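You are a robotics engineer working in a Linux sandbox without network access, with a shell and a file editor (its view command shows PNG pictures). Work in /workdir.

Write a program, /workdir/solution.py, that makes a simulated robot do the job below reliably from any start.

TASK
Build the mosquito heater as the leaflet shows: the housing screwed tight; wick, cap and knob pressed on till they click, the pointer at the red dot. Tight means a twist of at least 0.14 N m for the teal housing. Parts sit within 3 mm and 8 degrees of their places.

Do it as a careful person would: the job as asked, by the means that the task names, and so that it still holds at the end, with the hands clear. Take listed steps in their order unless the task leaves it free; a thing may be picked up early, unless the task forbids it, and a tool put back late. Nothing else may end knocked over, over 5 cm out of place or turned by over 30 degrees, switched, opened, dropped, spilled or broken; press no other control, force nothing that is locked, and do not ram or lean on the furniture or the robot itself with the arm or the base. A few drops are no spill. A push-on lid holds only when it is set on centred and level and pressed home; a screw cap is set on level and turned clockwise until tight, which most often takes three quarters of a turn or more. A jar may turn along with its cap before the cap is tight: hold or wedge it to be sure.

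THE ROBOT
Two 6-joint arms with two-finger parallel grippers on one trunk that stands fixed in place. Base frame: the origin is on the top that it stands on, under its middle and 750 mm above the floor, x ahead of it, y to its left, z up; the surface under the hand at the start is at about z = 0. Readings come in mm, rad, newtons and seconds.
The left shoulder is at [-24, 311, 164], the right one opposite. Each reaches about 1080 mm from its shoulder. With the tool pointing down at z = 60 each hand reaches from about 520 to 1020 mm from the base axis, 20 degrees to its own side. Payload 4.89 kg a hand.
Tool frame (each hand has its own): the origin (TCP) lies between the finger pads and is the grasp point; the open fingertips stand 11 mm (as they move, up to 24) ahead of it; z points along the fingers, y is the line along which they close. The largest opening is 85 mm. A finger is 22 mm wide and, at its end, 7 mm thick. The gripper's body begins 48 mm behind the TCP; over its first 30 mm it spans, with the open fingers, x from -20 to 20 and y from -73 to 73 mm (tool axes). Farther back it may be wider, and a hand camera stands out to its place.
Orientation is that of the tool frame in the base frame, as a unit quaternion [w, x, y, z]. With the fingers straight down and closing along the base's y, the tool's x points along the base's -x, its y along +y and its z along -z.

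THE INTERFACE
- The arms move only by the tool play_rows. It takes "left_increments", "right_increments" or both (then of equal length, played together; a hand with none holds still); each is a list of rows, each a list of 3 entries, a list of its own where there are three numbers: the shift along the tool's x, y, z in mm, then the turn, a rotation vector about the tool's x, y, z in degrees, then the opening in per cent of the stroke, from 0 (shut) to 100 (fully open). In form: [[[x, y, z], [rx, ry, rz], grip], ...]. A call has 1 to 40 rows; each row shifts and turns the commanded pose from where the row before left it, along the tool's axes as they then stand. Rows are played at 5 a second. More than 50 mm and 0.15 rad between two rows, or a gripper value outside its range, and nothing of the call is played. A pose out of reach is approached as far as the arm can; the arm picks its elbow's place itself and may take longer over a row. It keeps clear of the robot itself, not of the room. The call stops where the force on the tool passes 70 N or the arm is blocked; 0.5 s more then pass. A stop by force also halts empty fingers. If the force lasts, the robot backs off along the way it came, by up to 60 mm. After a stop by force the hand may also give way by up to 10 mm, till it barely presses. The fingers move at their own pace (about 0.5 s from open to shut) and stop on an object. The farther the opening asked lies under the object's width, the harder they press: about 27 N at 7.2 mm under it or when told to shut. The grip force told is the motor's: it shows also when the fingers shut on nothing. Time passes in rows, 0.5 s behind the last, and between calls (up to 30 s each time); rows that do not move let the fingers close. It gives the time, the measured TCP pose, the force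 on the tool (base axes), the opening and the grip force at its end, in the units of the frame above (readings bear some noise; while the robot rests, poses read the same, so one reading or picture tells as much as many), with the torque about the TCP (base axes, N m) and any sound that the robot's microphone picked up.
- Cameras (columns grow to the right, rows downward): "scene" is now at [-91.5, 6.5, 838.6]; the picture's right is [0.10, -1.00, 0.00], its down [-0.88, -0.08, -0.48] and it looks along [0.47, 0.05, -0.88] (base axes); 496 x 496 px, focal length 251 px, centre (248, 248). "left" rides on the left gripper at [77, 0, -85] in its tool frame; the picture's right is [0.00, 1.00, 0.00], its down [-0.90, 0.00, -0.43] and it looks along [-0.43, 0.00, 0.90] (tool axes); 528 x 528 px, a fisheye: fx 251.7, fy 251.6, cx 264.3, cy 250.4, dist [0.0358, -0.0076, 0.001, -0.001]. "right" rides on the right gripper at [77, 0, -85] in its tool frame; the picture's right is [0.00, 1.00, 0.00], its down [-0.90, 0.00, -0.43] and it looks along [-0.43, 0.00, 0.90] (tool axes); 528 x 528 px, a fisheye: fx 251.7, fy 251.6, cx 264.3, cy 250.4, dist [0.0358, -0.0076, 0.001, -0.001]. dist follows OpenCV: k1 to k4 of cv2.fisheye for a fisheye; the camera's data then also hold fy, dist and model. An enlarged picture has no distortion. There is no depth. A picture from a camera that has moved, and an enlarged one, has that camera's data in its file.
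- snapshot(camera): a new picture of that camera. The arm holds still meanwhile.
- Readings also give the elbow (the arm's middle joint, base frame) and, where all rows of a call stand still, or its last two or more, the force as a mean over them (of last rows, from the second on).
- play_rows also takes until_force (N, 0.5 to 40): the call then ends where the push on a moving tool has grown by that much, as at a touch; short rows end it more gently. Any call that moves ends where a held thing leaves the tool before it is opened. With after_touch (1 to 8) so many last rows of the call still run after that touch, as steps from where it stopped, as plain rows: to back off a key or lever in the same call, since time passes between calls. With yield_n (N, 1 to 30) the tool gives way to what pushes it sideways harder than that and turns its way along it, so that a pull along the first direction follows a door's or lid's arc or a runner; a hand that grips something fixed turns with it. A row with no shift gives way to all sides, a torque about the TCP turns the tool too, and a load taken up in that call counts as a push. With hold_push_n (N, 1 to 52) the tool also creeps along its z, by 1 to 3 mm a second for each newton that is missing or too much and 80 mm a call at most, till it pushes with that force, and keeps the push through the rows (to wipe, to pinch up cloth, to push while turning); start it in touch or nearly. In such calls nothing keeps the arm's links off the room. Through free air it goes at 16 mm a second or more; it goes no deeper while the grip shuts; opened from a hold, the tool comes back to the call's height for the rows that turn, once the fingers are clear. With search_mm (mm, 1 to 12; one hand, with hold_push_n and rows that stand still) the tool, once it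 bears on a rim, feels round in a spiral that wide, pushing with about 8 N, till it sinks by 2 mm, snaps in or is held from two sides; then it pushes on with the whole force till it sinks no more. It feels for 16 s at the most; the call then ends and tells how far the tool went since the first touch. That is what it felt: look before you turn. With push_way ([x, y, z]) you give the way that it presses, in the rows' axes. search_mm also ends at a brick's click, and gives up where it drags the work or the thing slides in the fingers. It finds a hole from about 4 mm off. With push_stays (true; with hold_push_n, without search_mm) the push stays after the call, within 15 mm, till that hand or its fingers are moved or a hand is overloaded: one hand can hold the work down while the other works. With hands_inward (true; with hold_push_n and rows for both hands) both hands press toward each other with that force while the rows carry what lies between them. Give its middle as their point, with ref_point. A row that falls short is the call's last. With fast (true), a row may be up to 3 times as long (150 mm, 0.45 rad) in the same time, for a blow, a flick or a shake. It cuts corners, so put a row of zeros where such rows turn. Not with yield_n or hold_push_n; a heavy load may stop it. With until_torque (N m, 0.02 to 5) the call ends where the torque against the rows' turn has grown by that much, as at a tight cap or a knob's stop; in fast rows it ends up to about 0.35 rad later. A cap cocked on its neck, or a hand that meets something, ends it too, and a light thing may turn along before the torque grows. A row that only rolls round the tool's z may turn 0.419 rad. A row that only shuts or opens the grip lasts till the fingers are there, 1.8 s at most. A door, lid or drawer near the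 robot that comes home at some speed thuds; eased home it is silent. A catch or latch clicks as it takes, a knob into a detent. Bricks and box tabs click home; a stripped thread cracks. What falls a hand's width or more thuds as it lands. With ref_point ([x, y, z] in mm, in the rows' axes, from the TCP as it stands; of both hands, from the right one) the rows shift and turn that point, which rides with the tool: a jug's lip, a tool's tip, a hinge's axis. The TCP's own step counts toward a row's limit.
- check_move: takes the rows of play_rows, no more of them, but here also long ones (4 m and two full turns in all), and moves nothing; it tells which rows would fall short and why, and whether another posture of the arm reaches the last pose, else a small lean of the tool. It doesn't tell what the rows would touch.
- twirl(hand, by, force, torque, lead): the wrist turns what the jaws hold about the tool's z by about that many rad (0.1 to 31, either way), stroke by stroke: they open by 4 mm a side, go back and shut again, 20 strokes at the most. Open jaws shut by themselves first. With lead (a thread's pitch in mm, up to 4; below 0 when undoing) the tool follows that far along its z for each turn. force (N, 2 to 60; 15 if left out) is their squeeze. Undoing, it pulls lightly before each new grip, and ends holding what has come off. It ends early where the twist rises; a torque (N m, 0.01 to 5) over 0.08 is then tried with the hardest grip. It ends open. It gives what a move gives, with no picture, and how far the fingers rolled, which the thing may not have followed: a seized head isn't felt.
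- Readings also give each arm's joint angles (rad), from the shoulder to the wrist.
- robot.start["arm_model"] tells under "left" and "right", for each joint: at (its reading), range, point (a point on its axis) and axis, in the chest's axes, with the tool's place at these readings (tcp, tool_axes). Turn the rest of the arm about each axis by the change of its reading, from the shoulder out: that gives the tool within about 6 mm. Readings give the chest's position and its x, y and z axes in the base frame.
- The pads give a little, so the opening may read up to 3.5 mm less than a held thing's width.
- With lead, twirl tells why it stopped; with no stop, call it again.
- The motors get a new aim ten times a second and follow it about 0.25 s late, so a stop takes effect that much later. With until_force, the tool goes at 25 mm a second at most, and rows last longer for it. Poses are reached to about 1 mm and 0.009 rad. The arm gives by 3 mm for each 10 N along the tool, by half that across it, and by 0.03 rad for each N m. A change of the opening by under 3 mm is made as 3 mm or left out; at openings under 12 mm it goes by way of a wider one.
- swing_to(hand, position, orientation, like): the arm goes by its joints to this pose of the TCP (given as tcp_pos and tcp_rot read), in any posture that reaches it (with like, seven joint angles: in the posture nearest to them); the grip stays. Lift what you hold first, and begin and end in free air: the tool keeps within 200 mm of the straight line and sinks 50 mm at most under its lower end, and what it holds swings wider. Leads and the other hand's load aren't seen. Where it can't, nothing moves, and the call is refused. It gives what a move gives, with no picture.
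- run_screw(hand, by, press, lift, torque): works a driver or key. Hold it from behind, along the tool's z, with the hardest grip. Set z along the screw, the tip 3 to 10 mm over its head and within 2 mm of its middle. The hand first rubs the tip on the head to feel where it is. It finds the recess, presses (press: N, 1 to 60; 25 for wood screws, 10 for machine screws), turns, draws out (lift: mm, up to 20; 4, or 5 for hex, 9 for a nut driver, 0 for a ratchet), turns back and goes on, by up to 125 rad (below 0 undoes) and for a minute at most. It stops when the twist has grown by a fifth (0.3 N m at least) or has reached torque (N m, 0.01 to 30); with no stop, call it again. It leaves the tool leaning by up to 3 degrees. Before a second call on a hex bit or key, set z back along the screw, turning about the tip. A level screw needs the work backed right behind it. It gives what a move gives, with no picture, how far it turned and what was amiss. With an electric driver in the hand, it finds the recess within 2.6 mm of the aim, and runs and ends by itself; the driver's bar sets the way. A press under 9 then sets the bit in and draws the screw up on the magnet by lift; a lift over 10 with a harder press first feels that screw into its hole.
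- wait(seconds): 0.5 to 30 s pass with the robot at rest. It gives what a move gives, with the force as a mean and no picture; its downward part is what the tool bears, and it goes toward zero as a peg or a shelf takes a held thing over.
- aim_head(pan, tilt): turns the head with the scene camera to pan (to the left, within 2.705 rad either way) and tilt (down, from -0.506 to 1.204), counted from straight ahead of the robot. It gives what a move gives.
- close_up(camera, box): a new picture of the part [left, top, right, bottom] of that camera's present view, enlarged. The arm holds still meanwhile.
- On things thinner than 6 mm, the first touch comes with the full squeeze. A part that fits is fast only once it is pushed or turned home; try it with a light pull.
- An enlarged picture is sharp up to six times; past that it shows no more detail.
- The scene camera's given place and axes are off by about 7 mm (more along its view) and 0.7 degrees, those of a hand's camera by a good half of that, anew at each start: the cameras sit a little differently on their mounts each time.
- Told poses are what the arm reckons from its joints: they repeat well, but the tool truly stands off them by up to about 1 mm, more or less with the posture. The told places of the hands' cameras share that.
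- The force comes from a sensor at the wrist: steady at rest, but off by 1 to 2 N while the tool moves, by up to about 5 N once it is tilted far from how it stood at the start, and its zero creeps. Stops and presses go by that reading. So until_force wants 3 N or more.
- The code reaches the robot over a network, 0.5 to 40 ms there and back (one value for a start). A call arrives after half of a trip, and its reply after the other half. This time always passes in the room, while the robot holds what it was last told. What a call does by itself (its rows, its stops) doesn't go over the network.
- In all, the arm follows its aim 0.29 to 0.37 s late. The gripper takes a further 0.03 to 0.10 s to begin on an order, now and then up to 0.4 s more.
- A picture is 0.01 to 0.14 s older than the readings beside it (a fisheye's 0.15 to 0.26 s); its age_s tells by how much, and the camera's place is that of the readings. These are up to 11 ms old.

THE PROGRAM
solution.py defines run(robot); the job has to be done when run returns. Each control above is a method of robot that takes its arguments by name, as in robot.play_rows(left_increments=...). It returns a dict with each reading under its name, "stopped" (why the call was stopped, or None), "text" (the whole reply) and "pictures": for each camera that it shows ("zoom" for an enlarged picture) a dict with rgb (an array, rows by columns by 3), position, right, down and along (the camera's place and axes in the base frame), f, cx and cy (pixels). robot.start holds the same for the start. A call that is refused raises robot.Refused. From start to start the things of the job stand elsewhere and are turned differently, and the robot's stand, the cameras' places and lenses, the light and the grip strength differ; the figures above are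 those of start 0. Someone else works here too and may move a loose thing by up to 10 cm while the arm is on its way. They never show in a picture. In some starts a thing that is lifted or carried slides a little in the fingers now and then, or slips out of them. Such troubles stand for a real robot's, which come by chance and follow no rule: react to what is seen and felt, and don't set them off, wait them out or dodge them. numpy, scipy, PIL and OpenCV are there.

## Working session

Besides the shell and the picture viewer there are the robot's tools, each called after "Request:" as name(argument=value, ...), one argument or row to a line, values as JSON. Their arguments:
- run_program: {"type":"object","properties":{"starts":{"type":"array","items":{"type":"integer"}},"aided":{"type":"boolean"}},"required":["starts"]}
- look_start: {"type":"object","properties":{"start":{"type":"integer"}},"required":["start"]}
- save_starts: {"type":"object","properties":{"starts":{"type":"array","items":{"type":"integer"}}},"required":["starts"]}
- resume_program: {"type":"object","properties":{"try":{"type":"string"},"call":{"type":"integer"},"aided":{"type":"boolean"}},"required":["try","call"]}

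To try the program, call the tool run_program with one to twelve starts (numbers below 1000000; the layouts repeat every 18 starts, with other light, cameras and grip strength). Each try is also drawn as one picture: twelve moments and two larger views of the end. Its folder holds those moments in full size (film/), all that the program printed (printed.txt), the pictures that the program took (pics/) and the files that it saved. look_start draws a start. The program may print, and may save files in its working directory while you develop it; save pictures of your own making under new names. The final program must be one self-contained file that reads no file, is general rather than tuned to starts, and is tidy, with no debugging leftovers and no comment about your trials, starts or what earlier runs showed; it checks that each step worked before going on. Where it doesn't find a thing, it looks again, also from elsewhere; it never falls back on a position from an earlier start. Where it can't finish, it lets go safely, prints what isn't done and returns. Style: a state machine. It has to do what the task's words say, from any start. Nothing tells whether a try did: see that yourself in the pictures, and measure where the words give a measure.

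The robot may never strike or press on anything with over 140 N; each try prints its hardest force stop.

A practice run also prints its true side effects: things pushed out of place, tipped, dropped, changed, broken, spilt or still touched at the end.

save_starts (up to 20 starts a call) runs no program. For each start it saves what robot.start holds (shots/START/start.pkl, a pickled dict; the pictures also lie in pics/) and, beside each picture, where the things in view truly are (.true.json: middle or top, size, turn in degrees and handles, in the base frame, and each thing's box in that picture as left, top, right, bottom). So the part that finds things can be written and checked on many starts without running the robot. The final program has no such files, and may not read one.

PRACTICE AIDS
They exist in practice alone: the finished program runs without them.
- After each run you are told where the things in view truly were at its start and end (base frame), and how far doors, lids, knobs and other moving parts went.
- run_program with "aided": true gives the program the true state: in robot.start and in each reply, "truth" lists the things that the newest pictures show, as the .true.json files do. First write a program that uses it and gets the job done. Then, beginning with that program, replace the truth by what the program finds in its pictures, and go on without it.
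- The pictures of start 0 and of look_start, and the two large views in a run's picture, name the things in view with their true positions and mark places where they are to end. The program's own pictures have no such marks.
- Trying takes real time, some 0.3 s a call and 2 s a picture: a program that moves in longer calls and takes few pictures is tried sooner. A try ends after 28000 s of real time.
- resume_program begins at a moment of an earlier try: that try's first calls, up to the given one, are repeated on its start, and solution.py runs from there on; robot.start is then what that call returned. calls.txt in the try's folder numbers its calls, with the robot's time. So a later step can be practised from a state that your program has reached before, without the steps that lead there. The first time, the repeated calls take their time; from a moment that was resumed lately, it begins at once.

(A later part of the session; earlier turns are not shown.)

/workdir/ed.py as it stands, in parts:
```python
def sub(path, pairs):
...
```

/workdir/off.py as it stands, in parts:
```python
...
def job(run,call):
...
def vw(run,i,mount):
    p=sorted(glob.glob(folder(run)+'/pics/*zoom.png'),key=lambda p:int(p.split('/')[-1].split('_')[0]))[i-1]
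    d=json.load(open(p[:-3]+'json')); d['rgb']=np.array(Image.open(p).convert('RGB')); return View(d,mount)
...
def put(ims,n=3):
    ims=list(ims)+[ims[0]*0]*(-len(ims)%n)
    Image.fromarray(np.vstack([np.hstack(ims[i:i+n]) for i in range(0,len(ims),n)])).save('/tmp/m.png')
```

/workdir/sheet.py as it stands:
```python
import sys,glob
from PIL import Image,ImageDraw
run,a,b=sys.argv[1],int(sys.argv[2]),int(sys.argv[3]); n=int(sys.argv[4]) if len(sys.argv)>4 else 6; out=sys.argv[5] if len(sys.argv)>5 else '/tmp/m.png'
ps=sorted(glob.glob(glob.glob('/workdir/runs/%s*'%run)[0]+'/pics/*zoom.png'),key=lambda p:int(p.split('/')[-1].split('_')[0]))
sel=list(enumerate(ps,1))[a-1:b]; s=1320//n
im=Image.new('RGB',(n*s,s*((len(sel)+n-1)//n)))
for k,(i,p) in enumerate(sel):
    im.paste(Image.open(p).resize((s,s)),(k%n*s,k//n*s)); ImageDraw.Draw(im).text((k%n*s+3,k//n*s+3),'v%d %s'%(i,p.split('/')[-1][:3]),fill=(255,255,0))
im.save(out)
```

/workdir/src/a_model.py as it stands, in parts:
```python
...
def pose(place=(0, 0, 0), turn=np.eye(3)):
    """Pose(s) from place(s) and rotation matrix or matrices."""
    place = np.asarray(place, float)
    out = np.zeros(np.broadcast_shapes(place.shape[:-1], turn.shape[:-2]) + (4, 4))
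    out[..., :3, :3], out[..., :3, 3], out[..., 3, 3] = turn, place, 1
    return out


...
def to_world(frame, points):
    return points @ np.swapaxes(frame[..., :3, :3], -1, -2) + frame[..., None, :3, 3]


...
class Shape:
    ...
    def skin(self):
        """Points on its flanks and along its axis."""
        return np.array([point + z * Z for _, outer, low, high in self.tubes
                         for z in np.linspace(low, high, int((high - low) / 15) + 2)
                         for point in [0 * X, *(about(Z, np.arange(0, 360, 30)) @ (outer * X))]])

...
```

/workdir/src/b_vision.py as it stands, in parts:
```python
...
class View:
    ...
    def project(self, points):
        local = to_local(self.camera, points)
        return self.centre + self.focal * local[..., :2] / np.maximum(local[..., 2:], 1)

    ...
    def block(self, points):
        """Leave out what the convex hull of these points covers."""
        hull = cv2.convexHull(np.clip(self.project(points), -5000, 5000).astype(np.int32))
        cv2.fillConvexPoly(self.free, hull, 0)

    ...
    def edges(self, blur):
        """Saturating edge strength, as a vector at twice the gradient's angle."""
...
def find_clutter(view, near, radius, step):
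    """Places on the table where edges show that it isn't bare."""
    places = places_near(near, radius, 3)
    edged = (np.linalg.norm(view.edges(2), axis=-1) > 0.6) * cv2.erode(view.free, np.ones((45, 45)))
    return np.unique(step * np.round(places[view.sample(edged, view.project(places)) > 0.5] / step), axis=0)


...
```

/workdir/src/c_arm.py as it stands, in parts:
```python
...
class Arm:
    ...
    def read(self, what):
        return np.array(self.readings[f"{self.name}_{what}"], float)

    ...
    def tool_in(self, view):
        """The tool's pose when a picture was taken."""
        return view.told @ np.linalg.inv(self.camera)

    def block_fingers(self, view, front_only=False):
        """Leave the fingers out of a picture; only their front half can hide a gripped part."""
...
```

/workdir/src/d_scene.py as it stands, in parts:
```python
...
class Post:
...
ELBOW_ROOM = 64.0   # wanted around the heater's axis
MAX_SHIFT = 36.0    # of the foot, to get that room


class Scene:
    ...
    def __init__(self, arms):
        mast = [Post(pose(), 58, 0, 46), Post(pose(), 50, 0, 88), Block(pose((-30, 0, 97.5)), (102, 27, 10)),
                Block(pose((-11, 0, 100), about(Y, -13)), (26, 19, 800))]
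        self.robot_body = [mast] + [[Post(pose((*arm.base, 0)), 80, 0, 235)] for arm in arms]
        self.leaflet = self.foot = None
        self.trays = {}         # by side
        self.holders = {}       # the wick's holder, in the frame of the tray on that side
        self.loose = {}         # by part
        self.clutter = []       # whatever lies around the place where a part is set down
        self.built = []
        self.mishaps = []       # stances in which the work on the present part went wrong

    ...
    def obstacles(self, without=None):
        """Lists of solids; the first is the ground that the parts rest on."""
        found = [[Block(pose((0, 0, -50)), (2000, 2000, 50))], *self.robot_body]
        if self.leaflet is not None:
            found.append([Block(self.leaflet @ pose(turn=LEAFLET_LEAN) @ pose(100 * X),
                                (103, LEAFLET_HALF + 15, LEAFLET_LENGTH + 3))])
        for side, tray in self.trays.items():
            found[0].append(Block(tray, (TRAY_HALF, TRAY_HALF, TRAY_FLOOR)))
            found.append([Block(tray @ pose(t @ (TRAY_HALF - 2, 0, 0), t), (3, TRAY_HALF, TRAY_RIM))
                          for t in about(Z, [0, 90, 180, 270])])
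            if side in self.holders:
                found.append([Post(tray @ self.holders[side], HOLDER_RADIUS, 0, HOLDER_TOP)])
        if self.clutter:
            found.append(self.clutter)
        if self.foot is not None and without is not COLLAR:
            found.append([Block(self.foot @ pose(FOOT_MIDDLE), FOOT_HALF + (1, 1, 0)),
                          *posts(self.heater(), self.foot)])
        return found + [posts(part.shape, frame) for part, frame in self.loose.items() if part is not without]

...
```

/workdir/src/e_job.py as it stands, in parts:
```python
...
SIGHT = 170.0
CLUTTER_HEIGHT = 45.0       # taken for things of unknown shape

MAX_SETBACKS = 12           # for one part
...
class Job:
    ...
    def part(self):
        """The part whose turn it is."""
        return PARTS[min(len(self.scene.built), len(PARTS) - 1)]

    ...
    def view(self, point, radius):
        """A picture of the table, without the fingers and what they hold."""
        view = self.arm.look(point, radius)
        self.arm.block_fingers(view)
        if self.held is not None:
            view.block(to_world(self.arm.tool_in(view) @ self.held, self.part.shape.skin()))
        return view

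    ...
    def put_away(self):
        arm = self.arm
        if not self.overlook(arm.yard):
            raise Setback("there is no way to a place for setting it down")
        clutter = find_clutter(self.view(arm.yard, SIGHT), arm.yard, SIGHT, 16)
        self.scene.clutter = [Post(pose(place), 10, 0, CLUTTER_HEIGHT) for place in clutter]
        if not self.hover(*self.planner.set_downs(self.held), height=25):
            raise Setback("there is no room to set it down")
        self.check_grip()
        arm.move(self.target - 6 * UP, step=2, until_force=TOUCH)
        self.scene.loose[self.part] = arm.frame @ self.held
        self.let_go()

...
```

```bash
cd /workdir && cat > /tmp/e.py <<'E'
from ed import sub
sub('src/d_scene.py',[('''        self.clutter = []       # whatever lies around the place where a part is set down
''','''        self.clutter = []       # places around the arm's yard that aren't bare
'''),
('''        if self.clutter:
            found.append(self.clutter)
''','''        if len(self.clutter):
            found.append([Post(pose(place), 10, 0, CLUTTER_HEIGHT) for place in self.clutter])
'''),
('''MAX_SHIFT = 36.0    # of the foot, to get that room
''','''MAX_SHIFT = 36.0    # of the foot, to get that room
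CLUTTER_HEIGHT = 45.0   # taken for things of unknown shape
'''),
])
sub('src/e_job.py',[('''        clutter = find_clutter(self.view(arm.yard, SIGHT), arm.yard, SIGHT, 16)
        self.scene.clutter = [Post(pose(place), 10, 0, CLUTTER_HEIGHT) for place in clutter]
''','''        self.scene.clutter = find_clutter(self.view(arm.yard, SIGHT), arm.yard, SIGHT, 16)
'''),
('''CLUTTER_HEIGHT = 45.0       # taken for things of unknown shape
''',''),
])
E
PYTHONPATH=. python3 /tmp/e.py
for s in 2 4 10; do echo == $s; grep -A300 'TEST DROP' runs/031_start$s/log.txt | grep -v '^  stock\|find_tray' | cut -c1-170 | tail -n 75; done
```

```text
== 2
TEST DROP refill [102.3  113.57  86.9 ]
TRUE [('yellow refill', [104.0, 156.0, 25.0], 91)]
refill, carry: it is no longer between the fingers
RECOVER refill right call 41 t 76 cpu 18
FIND refill right call 43 t 80 cpu 18
MAKE_ROOM refill right call 43 t 80 cpu 19
  hover True [142.13  48.59  48.23 -30.     0.  ] 3 65
  v13 foot True [141.92  48.28   0.  ] lean 0.0 hd -95.9/0.0 s 0.66/0.94
  #53 r [152.6, 33.4, 49.0] F [0.0, -0.1, -2.2] Tz -0.02 w 49.2 33.7 4.0 stopped in row 5 (right hand): touch
  v14 foot True [153.75  31.62   0.  ] lean 0.0 hd -95.9/0.0 s 0.68/0.94
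FIND refill right call 56 t 99 cpu 19
  v16 loose id refill [107.59 130.99   5.  ] lean 0.0 hd 0.0/0.0 s 0.11/0.21
  v17 loose id refill [103.14 127.81  23.83] lean 91.1 hd -95.9/85.3 s 0.66/0.90
APPROACH refill right call 62 t 103 cpu 24
  hover True [106.19 155.54  36.86 -94.71   0.  ] 3768 11
GRASP refill right call 66 t 116 cpu 27
CARRY refill right call 70 t 127 cpu 27
  v19 held [ 23.54  -1.92 -20.09] d [ -5.79  -1.94 -31.15] tilt 124.3 s 0.71/0.93 at [ 58.88 -94.88 127.03]
  hover False [105.17 155.64  36.85 -94.71   0.  ] inf 0
SET_DOWN refill right call 71 t 127 cpu 28
  v20 clutter [[224, -224], [240, -224], [256, -240], [256, -224], [272, -496], [288, -496], [304, -512], [304, -496], [304, -288], [304, -272], [320, -512], [320, -496],
  hover False [105.17 155.64  36.85 -94.71   0.  ] inf 0
refill, set_down: there is no room to set it down
RECOVER refill right call 74 t 136 cpu 29
== 4
  v54 held [-2.62 -0.1  80.85] d [-0.05 -0.15 -0.  ] tilt -2.4 s 0.39/0.95 at [ 0.89  3.54 81.72]
wick, insert: it doesn't go in
RECOVER wick right call 184 t 328 cpu 54
CARRY wick right call 185 t 330 cpu 54
  v55 held [-2.38 -0.1  80.85] d [ 0.25 -0.    0.01] tilt -2.2 s 0.46/0.96 at [  0.26   2.64 101.82]
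  hover True [137.17  12.04 117.88  -0.    -2.19] 10 22
  v56 foot True [136.81  10.45   0.  ] lean 0.0 hd -104.6/0.0 s 0.59/0.82
INSERT wick right call 189 t 332 cpu 55
  v57 held [-2.35 -0.06 80.86] d [0.02 0.04 0.  ] tilt -2.1 s 0.45/0.98 at [ -0.65  -2.1  109.51]
  v58 foot True [137.   10.5   0. ] lean 0.0 hd -104.7/0.0 s 0.57/0.83
  v59 held [-2.2  -0.04 80.86] d [0.16 0.02 0.  ] tilt -2.0 s 0.40/0.96 at [ 0.19 -0.04 87.51]
  #196 r [136.4, 9.7, 118.8] F [1.2, -0.7, 0.9] Tz 0.01 w 6.8 33.8 4.0 stopped in row 35 (right hand): touch
  #197 r [136.3, 9.1, 119.0] F [0.8, -0.5, 0.6] Tz 0.0 w 6.8 34.2 4.0 stopped in row 3 (right hand): touch
  #198 r [136.9, 9.8, 118.7] F [0.4, -1.5, 7.7] Tz 0.0 w 6.8 34.2 8.0
  v60 held [-2.2  -0.04 80.86] d [0. 0. 0.] tilt -2.0 s 0.22/0.59 at [-1.36 -0.67 38.01]
  lowered False [-1.36 -0.67 38.01] hd -164.9
  v61 held [-2.22 -0.04 80.86] d [-0.02  0.   -0.  ] tilt -2.0 s 0.39/0.95 at [-1.01  0.04 81.51]
  #204 r [136.5, 9.6, 119.0] F [0.5, -0.6, 0.7] Tz 0.01 w 6.8 33.5 4.0 stopped in row 34 (right hand): touch
  #205 r [136.5, 9.7, 118.9] F [0.4, -0.7, 1.0] Tz 0.01 w 6.8 34.1 4.0 stopped in row 3 (right hand): touch
  #206 r [136.7, 10.1, 118.7] F [0.3, -1.7, 7.7] Tz 0.01 w 6.8 34.1 8.0
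  v62 held [-2.22 -0.04 80.86] d [0. 0. 0.] tilt -2.0 s 0.17/0.62 at [-0.99 -0.59 38.02]
  lowered False [-0.99 -0.59 38.02] hd -165.5
  v63 held [-2.17 -0.03 80.86] d [0.04 0.02 0.  ] tilt -2.0 s 0.41/0.91 at [-1.53  0.12 82.61]
  #212 r [138.1, 10.0, 118.7] F [1.3, -0.6, 0.0] Tz 0.01 w 6.8 34.1 4.0 stopped in row 35 (right hand): touch
  #213 r [138.2, 9.5, 118.7] F [1.0, -0.3, 0.0] Tz 0.01 w 6.8 34.2 4.0 stopped in row 3 (right hand): touch
  #214 r [138.2, 10.0, 118.5] F [0.6, -1.6, 7.9] Tz 0.0 w 6.8 34.3 8.0
  v64 held [-2.17 -0.03 80.86] d [0. 0. 0.] tilt -2.0 s 0.27/0.54 at [-2.47 -1.06 37.71]
  lowered False [-2.47 -1.06 37.71] hd -165.5
  v65 held [-2.59  0.01 80.85] d [-0.42  0.04 -0.01] tilt -2.3 s 0.40/0.92 at [-2.67 -0.86 82.21]
  #220 r [133.5, 9.7, 119.6] F [1.1, -0.9, 1.0] Tz 0.0 w 6.8 34.6 4.0 stopped in row 34 (right hand): touch
  #221 r [133.4, 9.5, 119.5] F [1.4, -0.9, 1.1] Tz 0.0 w 6.8 34.4 4.0 stopped in row 4 (right hand): touch
  #222 r [133.8, 9.5, 119.1] F [2.7, -0.9, 7.9] Tz 0.0 w 6.8 34.3 8.0
  v66 held [-14.46  -0.29  74.87] d [-11.87  -0.3   -5.97] tilt -28.0 s 0.26/0.61 at [13.87  3.2  43.99]
  lowered False [ 2.09  0.37 38.52] hd -165.0
  v67 held [-2.33 -0.04 80.86] d [ 0.26 -0.05  0.01] tilt -2.1 s 0.37/0.83 at [ 2.8   1.23 82.42]
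  #228 r [134.2, 10.6, 119.3] F [1.0, -0.7, 0.5] Tz 0.0 w 6.8 34.4 4.0 stopped in row 35 (right hand): touch
  #229 r [134.5, 10.6, 119.2] F [0.8, -0.9, 0.6] Tz 0.0 w 6.8 34.3 4.0 stopped in row 3 (right hand): touch
  #230 r [134.6, 10.8, 118.8] F [2.3, -3.0, 7.6] Tz 0.0 w 6.8 34.2 8.0
  v68 held [-7.62  0.06 70.39] d [ -5.29   0.09 -10.46] tilt -23.0 s 0.25/0.59 at [ 7.3   0.57 48.58]
  lowered False [ 1.84 -0.93 38.31] hd -165.5
  v69 held [-2.11  0.01 80.86] d [0.22 0.05 0.01] tilt -1.9 s 0.36/0.87 at [ 2.26 -0.15 81.71]
  #236 r [137.0, 8.6, 119.2] F [0.4, 0.3, 0.9] Tz -0.01 w 6.8 34.4 4.0 stopped in row 35 (right hand): touch
  #237 r [137.0, 8.8, 119.1] F [1.3, -0.2, 1.0] Tz -0.01 w 6.8 34.5 4.0 stopped in row 3 (right hand): touch
  #238 r [137.2, 8.9, 118.7] F [-0.3, -1.9, 10.1] Tz 0.0 w 6.8 34.9 8.0
  v70 held [-2.11  0.01 80.86] d [0. 0. 0.] tilt -1.9 s 0.27/0.52 at [-1.76  0.62 38.11]
  lowered False [-1.76  0.62 38.11] hd -164.9
  v71 held [-1.94 -0.1  80.87] d [ 0.18 -0.11  0.01] tilt -1.7 s 0.40/0.91 at [-1.69  0.96 82.21]
  #244 r [139.1, 9.3, 118.9] F [-0.2, -0.7, 0.0] Tz 0.0 w 6.8 34.1 4.0 stopped in row 34 (right hand): touch
  #245 r [139.0, 8.9, 118.9] F [-0.7, -0.8, 0.3] Tz 0.0 w 6.8 34.5 4.0 stopped in row 3 (right hand): touch
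  #246 r [139.2, 9.3, 118.7] F [-0.6, -1.4, 7.5] Tz 0.0 w 6.8 34.2 8.0
  v72 held [-10.49  -0.14  63.67] d [ -8.56  -0.04 -17.2 ] tilt -28.8 s 0.30/0.66 at [ 5.24  1.63 54.82]
  lowered False [-3.61 -0.54 37.91] hd -165.5
  v73 held [-2.6  -0.02 80.85] d [-0.66  0.08 -0.02] tilt -2.3 s 0.37/0.89 at [-2.78 -0.67 81.91]
  #252 r [133.8, 9.0, 163.4] F [1.0, -0.3, -0.3] Tz 0.0 w 6.8 33.9 4.0 stopped in row 3 (right hand): touch
  #253 r [133.9, 9.4, 163.3] F [0.6, -1.4, 9.5] Tz 0.0 w 6.8 34.5 8.0
  v74 held [-2.55  0.02 80.85] d [ 0.06  0.04 -0.  ] tilt -2.3 s 0.42/0.93 at [ 1.81  0.73 82.62]
  lowered False [ 1.87  0.71 82.61] hd -165.5
  v75 held [-2.57 -0.   80.85] d [ 0.03  0.02 -0.  ] tilt -2.3 s 0.41/0.93 at [ 1.6   0.82 83.52]
  #259 r [135.6, 11.3, 163.6] F [0.7, 0.0, -0.5] Tz -0.01 w 6.8 34.6 4.0 stopped in row 3 (right hand): touch
  #260 r [135.7, 12.2, 163.4] F [0.3, -1.3, 7.6] Tz -0.01 w 6.8 34.5 8.0
  v76 held [-2.53  0.07 80.85] d [0.04 0.07 0.  ] tilt -2.3 s 0.42/0.98 at [ 0.61 -2.81 82.62]
  lowered False [ 0.67 -2.87 82.62] hd -164.9
  v77 held [-2.54  0.07 80.85] d [0.03 0.07 0.  ] tilt -2.3 s 0.41/0.97 at [ 0.64 -2.5  83.71]
  #266 r [134.9, 6.8, 163.3] F [0.9, -0.5, -0.9] Tz -0.01 w 6.8 34.5 4.0 stopped in row 3 (right hand): touch
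  #267 r [135.0, 6.8, 163.2] F [0.3, -0.6, 6.6] Tz -0.01 w 6.8 33.7 8.0
  v78 held [-2.61  0.11 80.84] d [-0.07  0.04 -0.  ] tilt -2.4 s 0.39/0.94 at [ 0.1   2.87 82.31]
  lowered False [ 0.04  2.81 82.31] hd -165.3
  v79 held [-2.59  0.09 80.85] d [-0.06  0.03 -0.  ] tilt -2.3 s 0.41/0.94 at [ 0.13  2.69 83.61]
wick, insert: it doesn't go in
RECOVER wick right call 271 t 485 cpu 71
SET_DOWN wick right call 272 t 487 cpu 71
  v80 clutter [[240, -224], [240, -208], [256, -224], [256, -208], [272, -496], [272, -224], [272, -208], [288, -512], [288, -496], [288, -240], [288, -224], [288, -208],
  hover False [137.17  12.04 117.88  -0.    -2.19] inf 0
wick, set_down: there is no room to set it down
RECOVER wick right call 275 t 493 cpu 71
== 10
  hover False [109.25  -1.38 177.29  45.   -22.08] inf 0
FIND wick right call 180 t 333 cpu 47
  v55 loose id wick [ 170.91 -132.86    8.  ] lean 0.0 hd 0.0/0.0 s 0.16/0.27
  v56 loose id wick [ 4.53 42.74  9.88] lean 93.5 hd -18.3/160.1 s 0.25/0.41
  v57 loose id wick [-10.86 -47.19   9.15] lean 92.7 hd -0.1/-179.7 s 0.26/0.53
  v58 loose id wick [  94.84 -127.86   12.86] lean 92.0 hd 179.9/-1.1 s 0.22/0.51
  v59 loose id wick [ 119.2  -159.12   15.94] lean 92.8 hd 178.8/0.4 s 0.18/0.28
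  v61 loose id wick [ 64.33 171.36   8.  ] lean 0.0 hd 0.0/0.0 s 0.14/0.28
  v62 loose id wick [109.6  284.54  12.73] lean 90.4 hd 163.2/-16.3 s 0.22/0.28
  v64 loose id wick [ 181.25 -236.96    3.  ] lean 0.0 hd 0.0/0.0 s 0.14/0.51
  v65 loose id wick [  96.02 -287.02   13.99] lean 94.4 hd 178.4/-3.4 s 0.25/0.49
  v66 loose id wick [  92.59 -126.19   15.2 ] lean 92.1 hd 176.2/-6.9 s 0.20/0.34
  v67 loose id wick [ -61.68 -233.07    7.5 ] lean 90.0 hd 124.6/124.6 s 0.12/0.61
  v69 loose id wick [159.19 132.45   8.  ] lean 0.0 hd 0.0/0.0 s 0.10/0.24
  v70 loose id wick [178.13  23.9   32.02] lean 91.4 hd 22.6/-158.4 s 0.17/0.47
  v72 loose id wick [ 53.7  166.89   6.17] lean 6.0 hd -0.2/-130.2 s 0.31/0.53
  v73 loose id wick [172.84 184.69  10.32] lean 92.1 hd 80.6/-98.9 s 0.30/0.59
  v75 loose id wick [ 82.49 287.55   3.  ] lean 0.0 hd 0.0/0.0 s 0.13/0.34
  v76 loose id wick [172.46 193.08  12.5 ] lean 90.0 hd 80.6/80.6 s 0.25/0.41
  v77 loose id wick [113.02 285.07   8.41] lean 94.9 hd 164.1/-17.0 s 0.16/0.39
  v79 loose id wick [ 129.38 -167.49    8.  ] lean 0.0 hd 0.0/0.0 s 0.13/0.38
  v80 loose id wick [  65.45 -225.02   11.94] lean 89.6 hd -30.7/-23.5 s 0.20/0.39
  v81 loose id wick [ 188.19 -281.07   18.07] lean 93.4 hd -24.1/155.6 s 0.19/0.40
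  v82 loose id wick [ 363.33 -370.91    5.16] lean 90.4 hd -70.1/107.7 s 0.28/0.61
  v83 loose id wick [  97.19 -183.38   14.77] lean 89.2 hd -12.2/-11.2 s 0.24/0.40
  v85 loose id wick [-16.44  67.29  -1.93] lean 2.4 hd -0.0/-107.1 s 0.29/0.49
  v86 loose id wick [  83.24 -127.93   12.5 ] lean 90.0 hd -179.6/-179.6 s 0.17/0.42
  v87 loose id wick [171.94 183.31  10.56] lean 95.8 hd 81.4/-97.8 s 0.27/0.62
  v88 loose id wick [ 170.85 -124.81    6.52] lean 83.9 hd -94.4/-92.9 s 0.24/0.54
  v89 loose id wick [ 162.67 -160.41   16.51] lean 94.7 hd 17.1/-165.1 s 0.15/0.33
  v91 loose id wick [ 43.67 179.08   8.  ] lean 0.0 hd 0.0/0.0 s 0.20/0.39
  v92 loose id wick [143.89  50.77  31.5 ] lean 90.0 hd -148.7/-148.7 s 0.20/0.59
  v93 loose id wick [ 77.23 123.8    9.31] lean 88.6 hd 165.7/167.6 s 0.21/0.31
  v94 loose id wick [212.29 121.66  10.63] lean 95.8 hd -96.6/86.2 s 0.34/0.68
  v95 loose id wick [104.96 285.59  12.73] lean 89.5 hd 176.7/176.6 s 0.21/0.29
APPROACH wick right call 241 t 463 cpu 152
CHANGE_ARM wick right call 241 t 463 cpu 152
CALIBRATE wick left call 244 t 491 cpu 152
  v96 find_foot [139.46  21.58   6.45] lean 0.0 hd -89.8/0.0 s 0.60/0.90
  v97 find_foot [139.36  21.57   6.54] lean 0.0 hd -89.8/0.0 s 0.65/0.96
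  v98 find_foot [139.62  21.58   5.9 ] lean 0.0 hd -89.8/0.0 s 0.66/0.94
  v99 find_foot [137.74  24.99   5.9 ] lean 0.0 hd -90.0/0.0 s 0.66/0.94
  v100 find_foot [134.09  23.38   6.85] lean 0.0 hd -90.1/0.0 s 0.66/0.91
  mount [-0.78 -0.92  6.79] [-0.17 -0.05  0.26] cam [ 76.79   0.06 -84.52] bias [ 0.52 -0.63  0.  ] [137.03  22.54   0.  ]
FIND wick left call 259 t 515 cpu 163
  v102 loose id wick [113.33 271.36  13.26] lean 88.7 hd -180.0/-7.8 s 0.17/0.39
  v103 loose id wick [160.05 187.96  15.29] lean 92.4 hd -89.1/91.8 s 0.16/0.44
  v105 loose id wick [-11.85  66.64   3.09] lean 3.9 hd 0.0/-74.8 s 0.26/0.57
  v106 loose id wick [ -9.05 137.74   7.19] lean 92.5 hd -128.7/50.3 s 0.24/0.39
  v107 loose id wick [172.37 180.85  18.82] lean 92.9 hd 79.6/-100.6 s 0.21/0.44
  v108 loose id wick [ 18.59 209.42  16.66] lean 96.6 hd 77.4/-104.1 s 0.26/0.60
  v109 loose id wick [ 88.25 118.68  12.5 ] lean 90.0 hd -9.2/-9.2 s 0.17/0.43
  v111 loose id wick [-14.24  57.61   3.  ] lean 0.0 hd 0.0/0.0 s 0.12/0.45
  v112 loose id wick [ 7.98 41.81 13.42] lean 94.1 hd -20.0/160.0 s 0.24/0.63
  v113 loose id wick [ -7.09 -48.16   3.78] lean 86.5 hd 179.6/179.3 s 0.25/0.62
  v114 loose id wick [  96.07 -128.63   12.5 ] lean 90.0 hd -0.3/-0.3 s 0.22/0.41
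  v115 loose id wick [ 46.06 121.53  12.5 ] lean 90.0 hd 169.6/169.6 s 0.24/0.67
  v117 loose id wick [ 125.51 -182.03    1.89] lean 3.3 hd -0.0/10.1 s 0.35/0.53
  v118 loose id wick [  10.93 -190.53   14.39] lean 88.1 hd -59.0/-56.7 s 0.25/0.46
  v119 loose id wick [  92.04 -287.07   13.66] lean 88.0 hd 3.4/2.4 s 0.23/0.36
  v120 loose id wick [ 145.2  -264.99   13.68] lean 91.7 hd -76.5/105.0 s 0.23/0.42
  v121 loose id wick [  77.36 -306.72    8.55] lean 88.3 hd 121.2/118.1 s 0.22/0.44
  v123 loose id wick [-21.97  68.78   3.  ] lean 0.0 hd 0.0/0.0 s 0.26/0.57
  v124 loose id wick [-10.87  66.65   2.96] lean 84.9 hd 174.2/174.2 s 0.63/0.92
APPROACH wick left call 294 t 593 cpu 227
  hover True [-49.49  78.03  16.3   84.16  15.  ] 4583 1
GRASP wick left call 298 t 610 cpu 229
CARRY wick left call 302 t 619 cpu 229
  v125 held [-3.12 39.88 13.74] d [0. 0. 0.] tilt 24.8 s 0.50/0.97 at [146.72 -43.87  54.  ]
  hover False [-49.03  77.29  16.28  84.16  15.  ] inf 0
SET_DOWN wick left call 302 t 619 cpu 229
  v126 clutter [[192, 272], [416, 256], [416, 272], [416, 288], [416, 304], [432, 256], [432, 272], [432, 288], [432, 304], [448, 272], [448, 288], [448, 304], [464, 272]
  hover True [346.14 345.74  20.78 285.     0.  ] 3583 22
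  #308 l [346.1, 346.1, 18.1] F [0.8, -0.4, 1.7] Tz 0.0 w 80.0 27.6 4.0 stopped in row 17 (left hand): touch
RECOVER wick left call 310 t 642 cpu 229
```

```bash
cd /workdir && grep -A42 'TEST DROP' runs/031_start4/log.txt | grep -v '^  stock\|find_tray' | cut -c1-150; echo ======; grep -A400 'TEST DROP' runs/031_start10/log.txt | grep -v '^  stock\|find_tray\|loose id' | cut -c1-150 | head -70
```

```text
TEST DROP wick [102.29  53.71 110.25]
  #82 r [112.7, 38.2, 190.7] F [0.6, 0.5, -0.4] Tz 0.01 w 14.8 0.2 heard: thud
TRUE [('wick', [103.0, 53.0, 40.0], 0)]
wick, carry: it is no longer between the fingers
RECOVER wick right call 84 t 146 cpu 35
FIND wick right call 84 t 146 cpu 35
  v28 loose id wick [104.1   53.77   3.  ] lean 0.0 hd 0.0/0.0 s 0.69/0.96
APPROACH wick right call 89 t 149 cpu 36
  hover True [104.1   53.77  84.42   0.     0.  ] 7 86
GRASP wick right call 93 t 156 cpu 39
CARRY wick right call 97 t 164 cpu 39
  v30 held [-0.88 -0.04 80.89] d [-0.85  0.04 -0.01] tilt -0.8 s 0.47/0.94 at [ 43.56 -32.18  23.61]
  hover True [136.92  11.37 117.9    0.    -0.83] 5 22
  v31 foot True [138.1  12.2   0. ] lean 0.0 hd -104.9/0.0 s 0.63/0.92
INSERT wick right call 101 t 167 cpu 40
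  v32 held [-0.83 -0.03 80.89] d [0.05 0.01 0.  ] tilt -0.8 s 0.44/0.95 at [  0.55   1.55 109.9 ]
  v33 foot True [137.88  12.14   0.  ] lean 0.0 hd -104.9/0.0 s 0.61/0.92
  v34 held [-0.67 -0.02 80.89] d [0.16 0.01 0.  ] tilt -0.7 s 0.36/0.91 at [-0.37  0.02 88.3 ]
  #108 r [137.5, 11.3, 119.0] F [0.0, -0.7, 0.6] Tz 0.01 w 6.8 34.2 4.0 stopped in row 35 (right hand): touch
  #109 r [137.6, 11.1, 118.9] F [0.3, -0.8, 0.4] Tz 0.03 w 6.8 33.9 4.0 stopped in row 3 (right hand): touch
  #110 r [137.7, 11.4, 118.7] F [0.0, -2.3, 8.7] Tz 0.03 w 6.8 34.2 8.0
  v35 held [-0.67 -0.02 80.89] d [0. 0. 0.] tilt -0.7 s 0.17/0.61 at [-1.05 -0.16 38.1 ]
  lowered False [-1.05 -0.16 38.1 ] hd -165.0
  v36 held [-0.77  0.04 80.89] d [-0.1   0.05 -0.  ] tilt -0.8 s 0.36/0.91 at [-0.16 -0.4  82.5 ]
  #116 r [137.1, 10.9, 119.1] F [0.9, -0.3, 0.1] Tz 0.01 w 6.8 34.3 4.0 stopped in row 35 (right hand): touch
  #117 r [137.1, 11.1, 119.0] F [0.2, -0.5, 0.3] Tz 0.02 w 6.8 34.3 4.0 stopped in row 3 (right hand): touch
  #118 r [136.7, 11.6, 118.9] F [1.9, -2.0, 7.5] Tz 0.02 w 6.8 34.4 8.0
  v37 held [-14.58  -0.08  64.5 ] d [-13.82  -0.12 -16.4 ] tilt -31.2 s 0.30/0.63 at [13.4   3.14 54.38]
  lowered False [-0.23 -0.39 38.2 ] hd -165.0
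  v38 held [-0.73  0.03 80.89] d [ 0.04 -0.01  0.  ] tilt -0.7 s 0.36/0.89 at [ 0.38 -0.1  82.01]
  #124 r [137.8, 11.2, 119.1] F [0.2, -1.0, 1.0] Tz 0.01 w 6.8 34.4 4.0 stopped in row 34 (right hand): touch
  #125 r [137.9, 11.4, 119.1] F [0.0, -0.2, 1.2] Tz 0.0 w 6.8 33.8 4.0 stopped in row 3 (right hand): touch
  #126 r [138.1, 11.7, 118.9] F [-0.4, -1.3, 8.3] Tz 0.01 w 6.8 34.4 8.0
  v39 held [-5.3   0.31 65.85] d [ -4.57   0.28 -15.04] tilt -22.7 s 0.27/0.66 at [ 3.65  1.08 53.22]
  lowered False [-0.78 -0.36 38.2 ] hd -164.6
  v40 held [-0.71  0.02 80.89] d [ 0.01 -0.01  0.  ] tilt -0.7 s 0.37/0.91 at [-0.3  -0.46 83.3 ]
  #132 r [136.6, 10.9, 119.1] F [1.1, -0.9, 0.7] Tz 0.01 w 6.8 33.8 4.0 stopped in row 35 (right hand): touch
  #133 r [136.0, 11.3, 119.3] F [1.1, -0.6, 1.0] Tz 0.01 w 6.8 34.3 4.0 stopped in row 3 (right hand): touch
  #134 r [136.3, 11.7, 118.9] F [2.1, -2.1, 8.3] Tz 0.01 w 6.8 33.9 8.0
  v41 held [-6.31  0.   68.13] d [ -5.59  -0.01 -12.76] tilt -23.0 s 0.27/0.61 at [ 6.16  1.03 50.97]
  lowered False [ 0.57 -0.47 38.31] hd -165.2
  v42 held [-0.68 -0.01 80.89] d [ 0.04 -0.03  0.  ] tilt -0.7 s 0.37/0.94 at [ 1.07  1.13 82.91]
======
TEST DROP wick [ 66.43 134.78 109.8 ]
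  #66 r [75.8, 119.9, 191.2] F [-0.1, -0.1, 0.3] Tz 0.03 w 14.7 0.1 heard: thud
TRUE [('wick', [67.0, 135.0, 45.0], 0)]
wick, carry: it is no longer between the fingers
RECOVER wick right call 68 t 116 cpu 25
FIND wick right call 68 t 116 cpu 25
APPROACH wick right call 73 t 120 cpu 27
  hover True [ 67.43 135.64  89.42   0.     0.  ] 17 85
GRASP wick right call 77 t 129 cpu 30
CARRY wick right call 81 t 138 cpu 30
  v25 held [-0.47  0.2  81.99] d [-0.25  0.28 -0.01] tilt -0.6 s 0.46/0.95 at [  67.77 -112.04   67.91]
  hover True [134.3   22.3  118.99   0.    -0.55] 2 22
  v26 foot True [135.19  22.44   0.  ] lean 0.0 hd -89.9/0.0 s 0.65/0.90
INSERT wick right call 85 t 142 cpu 31
  v27 held [-0.5   0.17 81.99] d [-0.02 -0.03  0.  ] tilt -0.5 s 0.39/0.90 at [  0.88   0.24 109.61]
  v28 foot True [135.09  22.23   0.  ] lean 0.0 hd -89.9/0.0 s 0.64/0.89
  v29 held [-0.44  0.2  81.99] d [0.06 0.03 0.  ] tilt -0.5 s 0.38/0.93 at [-0.83 -0.86 87.71]
  #92 r [136.2, 23.2, 120.4] F [-0.8, -0.4, 1.4] Tz 0.0 w 6.7 27.4 4.0 stopped in row 35 (right hand): touch
  #93 r [136.3, 22.8, 120.4] F [-0.5, 0.1, 1.1] Tz 0.02 w 6.7 27.5 4.0 stopped in row 3 (right hand): touch
  #94 r [136.4, 23.1, 120.2] F [-0.9, -1.0, 8.0] Tz 0.02 w 6.7 27.4 8.0
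  v30 held [-0.44  0.2  81.99] d [0. 0. 0.] tilt -0.5 s 0.22/0.53 at [-0.74 -0.37 38.31]
  lowered False [-0.74 -0.37 38.31] hd 179.9
  v31 held [-0.32  0.19 81.99] d [ 0.12 -0.01  0.  ] tilt -0.4 s 0.35/0.91 at [-0.05 -0.08 82.01]
  #100 r [136.2, 23.0, 120.5] F [-1.1, -0.8, 0.6] Tz 0.02 w 6.7 27.0 4.0 stopped in row 34 (right hand): touch
  #101 r [135.9, 23.2, 120.5] F [0.6, -1.2, 1.9] Tz 0.0 w 6.7 27.0 4.0 stopped in row 3 (right hand): touch
  #102 r [136.2, 22.7, 120.3] F [-0.6, -0.8, 7.8] Tz 0.0 w 6.7 26.6 8.0
  v32 held [-12.59   0.28  73.45] d [-12.27   0.09  -8.55] tilt -27.0 s 0.29/0.56 at [11.54  0.39 46.93]
  lowered False [-0.81  0.42 38.51] hd 179.5
  v33 held [-0.31  0.21 81.99] d [0.01 0.02 0.  ] tilt -0.4 s 0.35/0.90 at [-0.23 -0.09 83.11]
  #108 r [136.7, 22.9, 120.3] F [-0.3, -0.3, 1.1] Tz 0.01 w 6.7 27.8 4.0 stopped in row 35 (right hand): touch
  #109 r [136.9, 23.3, 120.3] F [-0.2, 0.0, 0.9] Tz 0.01 w 6.7 27.2 4.0 stopped in row 3 (right hand): touch
  #110 r [136.7, 23.2, 120.1] F [-0.5, -0.3, 7.8] Tz 0.03 w 6.7 27.6 8.0
  v34 held [-9.43  0.37 63.59] d [ -9.12   0.15 -18.41] tilt -28.9 s 0.28/0.79 at [ 8.48  0.12 56.69]
  lowered False [-0.67 -0.03 38.31] hd -179.9
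  v35 held [-0.21  0.21 81.99] d [ 0.1 -0.   0. ] tilt -0.3 s 0.36/0.89 at [-0.47  0.17 82.81]
  #116 r [134.7, 23.0, 120.5] F [0.1, -0.6, 1.8] Tz 0.02 w 6.7 27.0 4.0 stopped in row 35 (right hand): touch
  #117 r [134.3, 22.9, 120.6] F [0.0, -0.9, 1.1] Tz 0.02 w 6.7 27.0 4.0 stopped in row 3 (right hand): touch
  #118 r [134.7, 23.2, 120.3] F [1.7, -1.5, 8.1] Tz 0.03 w 6.7 27.4 8.0
  v36 held [-0.21  0.21 81.99] d [0. 0. 0.] tilt -0.3 s 0.21/0.48 at [ 1.24 -0.07 38.61]
  lowered False [ 1.24 -0.07 38.61] hd 179.4
  v37 held [-0.43  0.2  81.99] d [-0.22 -0.01 -0.  ] tilt -0.4 s 0.33/0.89 at [ 1.83 -0.2  82.81]
  #124 r [135.9, 23.6, 120.5] F [-1.0, -0.8, 1.9] Tz 0.01 w 6.7 27.2 4.0 stopped in row 35 (right hand): touch
  #125 r [136.0, 23.9, 120.4] F [-0.5, -0.8, 2.6] Tz 0.02 w 6.7 27.7 4.0 stopped in row 3 (right hand): touch
  #126 r [136.1, 24.1, 120.2] F [-0.6, -1.8, 6.8] Tz 0.02 w 6.7 27.1 8.0
  v38 held [-0.43  0.2  81.99] d [0. 0. 0.] tilt -0.4 s 0.24/0.51 at [-0.44 -0.88 38.41]
  lowered False [-0.44 -0.88 38.41] hd 180.0
  v39 held [-0.48  0.22 81.99] d [-0.05  0.02 -0.  ] tilt -0.5 s 0.35/0.88 at [ 0.51 -1.28 83.01]
  #132 r [135.8, 22.3, 120.4] F [-0.5, 0.1, 1.7] Tz 0.03 w 6.7 27.6 4.0 stopped in row 35 (right hand): touch
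  #133 r [135.9, 22.1, 120.4] F [-0.4, -0.5, 1.8] Tz 0.02 w 6.7 27.7 4.0 stopped in row 3 (right hand): touch
  #134 r [136.0, 22.4, 120.2] F [-0.8, -1.5, 8.0] Tz 0.03 w 6.7 27.5 8.0
  v40 held [-0.48  0.22 81.99] d [0. 0. 0.] tilt -0.5 s 0.22/0.63 at [-0.29  0.84 38.41]
  lowered False [-0.29  0.84 38.41] hd 179.4
  v41 held [-0.46  0.19 81.99] d [ 0.02 -0.03  0.  ] tilt -0.5 s 0.36/0.89 at [ 0.65  1.09 82.91]
  #140 r [137.7, 22.8, 120.4] F [-0.3, -0.4, 1.5] Tz -0.02 w 6.7 27.9 4.0 stopped in row 35 (right hand): touch
  #141 r [137.8, 23.1, 120.3] F [-1.1, -0.5, 1.2] Tz -0.01 w 6.7 27.8 4.0 stopped in row 4 (right hand): touch
  #142 r [137.9, 23.2, 120.1] F [-1.6, -1.7, 10.6] Tz -0.01 w 6.7 27.4 8.0
  v42 held [-11.82   0.29  67.42] d [-11.36   0.1  -14.57] tilt -28.9 s 0.30/0.79 at [ 9.5   0.4  52.91]
  lowered False [-1.95  0.19 38.41] hd 180.0
  v43 held [ -7.76   0.26 101.69] d [-7.3   0.07 19.7 ] tilt -23.1 s 0.48/0.66 at [ 5.34  0.77 63.46]
  #148 r [101.0, 22.9, 159.4] F [0.0, -0.5, 2.2] Tz 0.04 w 6.7 27.3 4.0 stopped in row 17 (right hand): touch
  #149 r [100.8, 23.0, 159.3] F [-0.6, -0.4, 2.3] Tz 0.03 w 6.7 27.0 4.0 stopped in row 4 (right hand): touch
  #150 r [101.5, 23.6, 158.4] F [-1.5, -0.9, 8.4] Tz 0.01 w 6.7 27.5 8.0
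  v44 held [-0.9   0.32 85.17] d [  6.86   0.07 -16.53] tilt 1.2 s 0.47/0.96 at [ 1.44 -0.92 80.  ]
  lowered False [ 1.17 -1.09 62.1 ] hd 179.9
  v45 held [-11.05   0.29 116.9 ] d [-3.28  0.03 15.21] tilt -22.1 s 0.45/0.69 at [-1.66 -0.08 67.55]
  #156 r [102.8, 25.8, 159.8] F [0.0, -0.5, 1.8] Tz 0.02 w 6.7 28.1 4.0 stopped in row 28 (right hand): touch
  #157 r [102.7, 25.3, 159.8] F [0.4, -0.3, 2.3] Tz 0.01 w 6.7 27.1 4.0 stopped in row 3 (right hand): touch
  #158 r [102.4, 25.7, 159.6] F [-0.1, -1.2, 6.6] Tz 0.0 w 6.7 27.9 8.0
  v46 held [-21.93   0.19 136.16] d [-10.88  -0.09  19.26] tilt -22.1 s 0.31/0.57 at [ 2.67 -2.96 25.25]
  lowered False [-0.2  -2.76 47.18] hd 179.3
```

```bash
cd /workdir && python3 sheet.py 031_start4 57 62 3 /tmp/m.png
```

```text
(no output)
```

View /tmp/m.png

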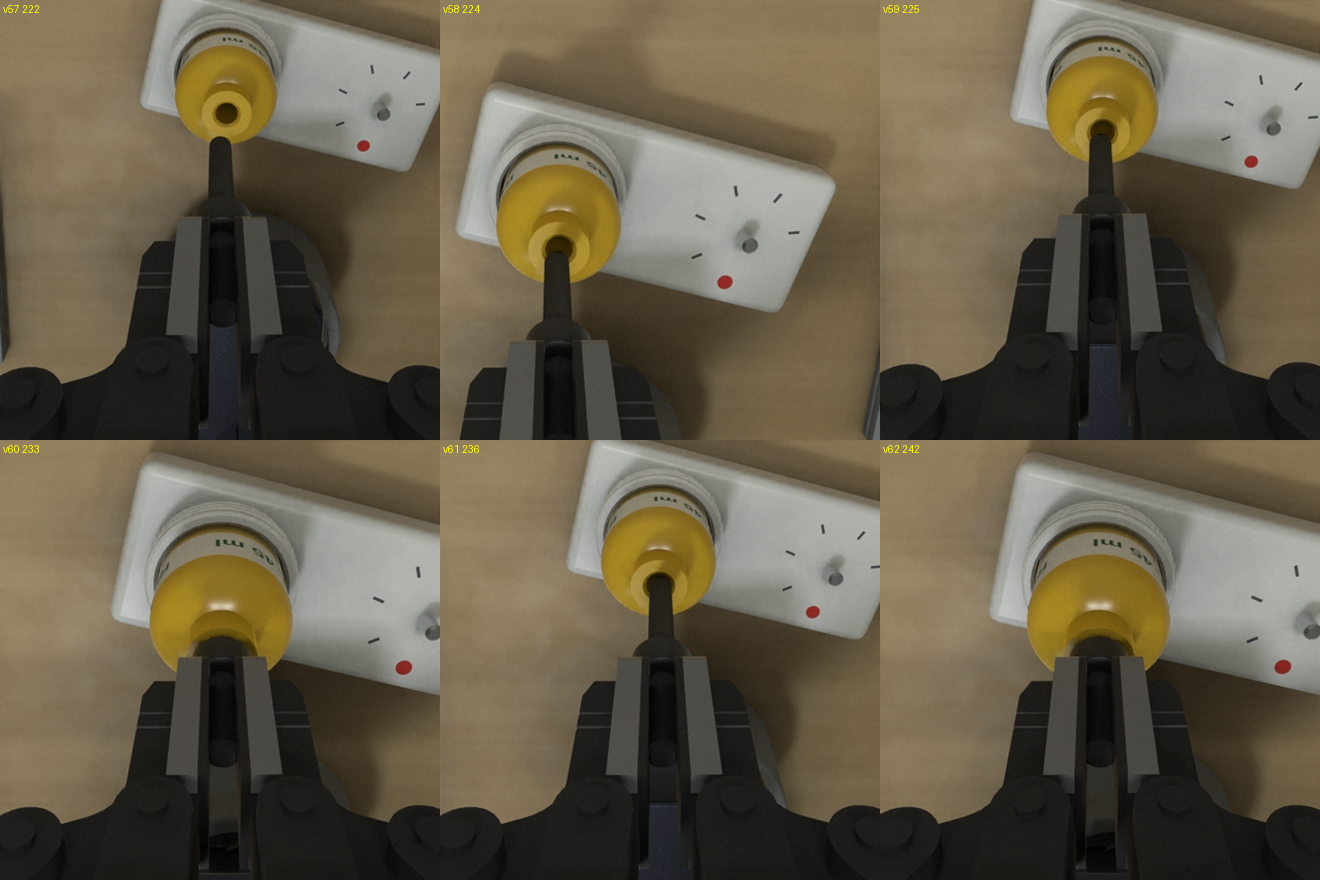

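```bash
cd /workdir && cat held_test.py | head -40; grep -h 'clutter' runs/031_start{2,4}/log.txt; cat > /tmp/t9.py <<'E'
exec(open('off.py').read())
ims=[]
for R,call,v in (('031_start2',71,20),('031_start4',272,80)):
    j=job(R,call); view=vw(R,v,j.arm.mount); j.arm.block_fingers(view)
    view.block(to_world(j.arm.tool_in(view) @ j.held, j.part.shape.skin()))
    im=view.rgb.copy(); e=np.linalg.norm(view.edges(2),axis=-1)>0.6
    im[e]=(255,0,0); im[view.free<.5]*=0.5
    im=im.astype(np.uint8)
    for x,y in view.project(find_clutter(view,j.arm.yard,SIGHT,16)): cv2.circle(im,(int(x),int(y)),3,(0,255,0),-1)
    ims.append(im)
put(ims,2)
E
python3 /tmp/t9.py
```

```text
exec(open('off.py').read())
for call,vs,w in ((35,(12,16,17),39.9),(68,(25,27,29),6.7),(98,(34,38),57.1),(201,(56,58,60),21.6),(228,(65,69),29.6),(255,(74,78),56.7),(284,(83,85,87,88,89),27.5)):
    j=job('015',call); held=j.held; j.arm.readings[j.arm.name+'_grip_width']=w
    for i in vs:
        v=vw('015',i,j.arm.mount); j.arm.block_fingers(v,True); tool=j.arm.tool_in(v); t=time.time()
        f=fit_gripped(v,j.part,tool@held,tool@pose(pad_middle(j.part.width))); h=np.linalg.inv(tool)@f.frame
        print(j.part.name,i,h[:3,3],(h-held)[:3,3],'tilt %.1f hd %.1f s %.2f/%.2f %.1fs'%(righting_pitch(h),heading(h[:3,0]),f.score,f.support,time.time()-t),end=' | '); held=h
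        for dz,dt in ((-2,0),(-6,0),(0,8),(-4,-6)):
            pv=pose(pad_middle(j.part.width)); g=pv@pose(dz*Z,about(Y,dt))@np.linalg.inv(pv)@held
            f=fit_gripped(v,j.part,tool@g,tool@pv); h=np.linalg.inv(tool)@f.frame; print('%.1f %.1f %.0f;'%((h-held)[0,3],(h-held)[2,3],righting_pitch(h)-righting_pitch(held)),end=' ')
        print()
  v20 clutter [[224, -224], [240, -224], [256, -240], [256, -224], [272, -496], [288, -496], [304, -512], [304, -496], [304, -288], [304, -272], [320, -512], [320, -496], [320, -304], [320, -288], [336, -512], [336, -496], [336, -320], [336, -304], [352, -512], [352, -496], [352, -320], [368, -512], [368, -496], [368, -320], [384, -512], [384, -496], [384, -320], [400, -512], [400, -496], [400, -320], [416, -512], [416, -496], [416, -320], [432, -336], [432, -320], [448, -336], [448, -320], [464, -336], [464, -320], [480, -336], [480, -320], [480, -304], [496, -336], [496, -320], [496, -304], [512, -336], [512, -320], [512, -304]]
  v80 clutter [[240, -224], [240, -208], [256, -224], [256, -208], [272, -496], [272, -224], [272, -208], [288, -512], [288, -496], [288, -240], [288, -224], [288, -208], [304, -512], [304, -496], [304, -208], [320, -512], [320, -496], [320, -208], [336, -512], [336, -496], [352, -496], [368, -496], [384, -496], [384, -480], [400, -512], [400, -496], [400, -480], [416, -512], [416, -496], [416, -320], [416, -304], [432, -320], [432, -304], [448, -336], [448, -320], [448, -304], [448, -288], [448, -272], [464, -336], [464, -320], [464, -304], [464, -288], [480, -336], [480, -320], [480, -304], [480, -288], [496, -336], [496, -320], [496, -304], [496, -288], [512, -336], [512, -320], [512, -304]]
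```

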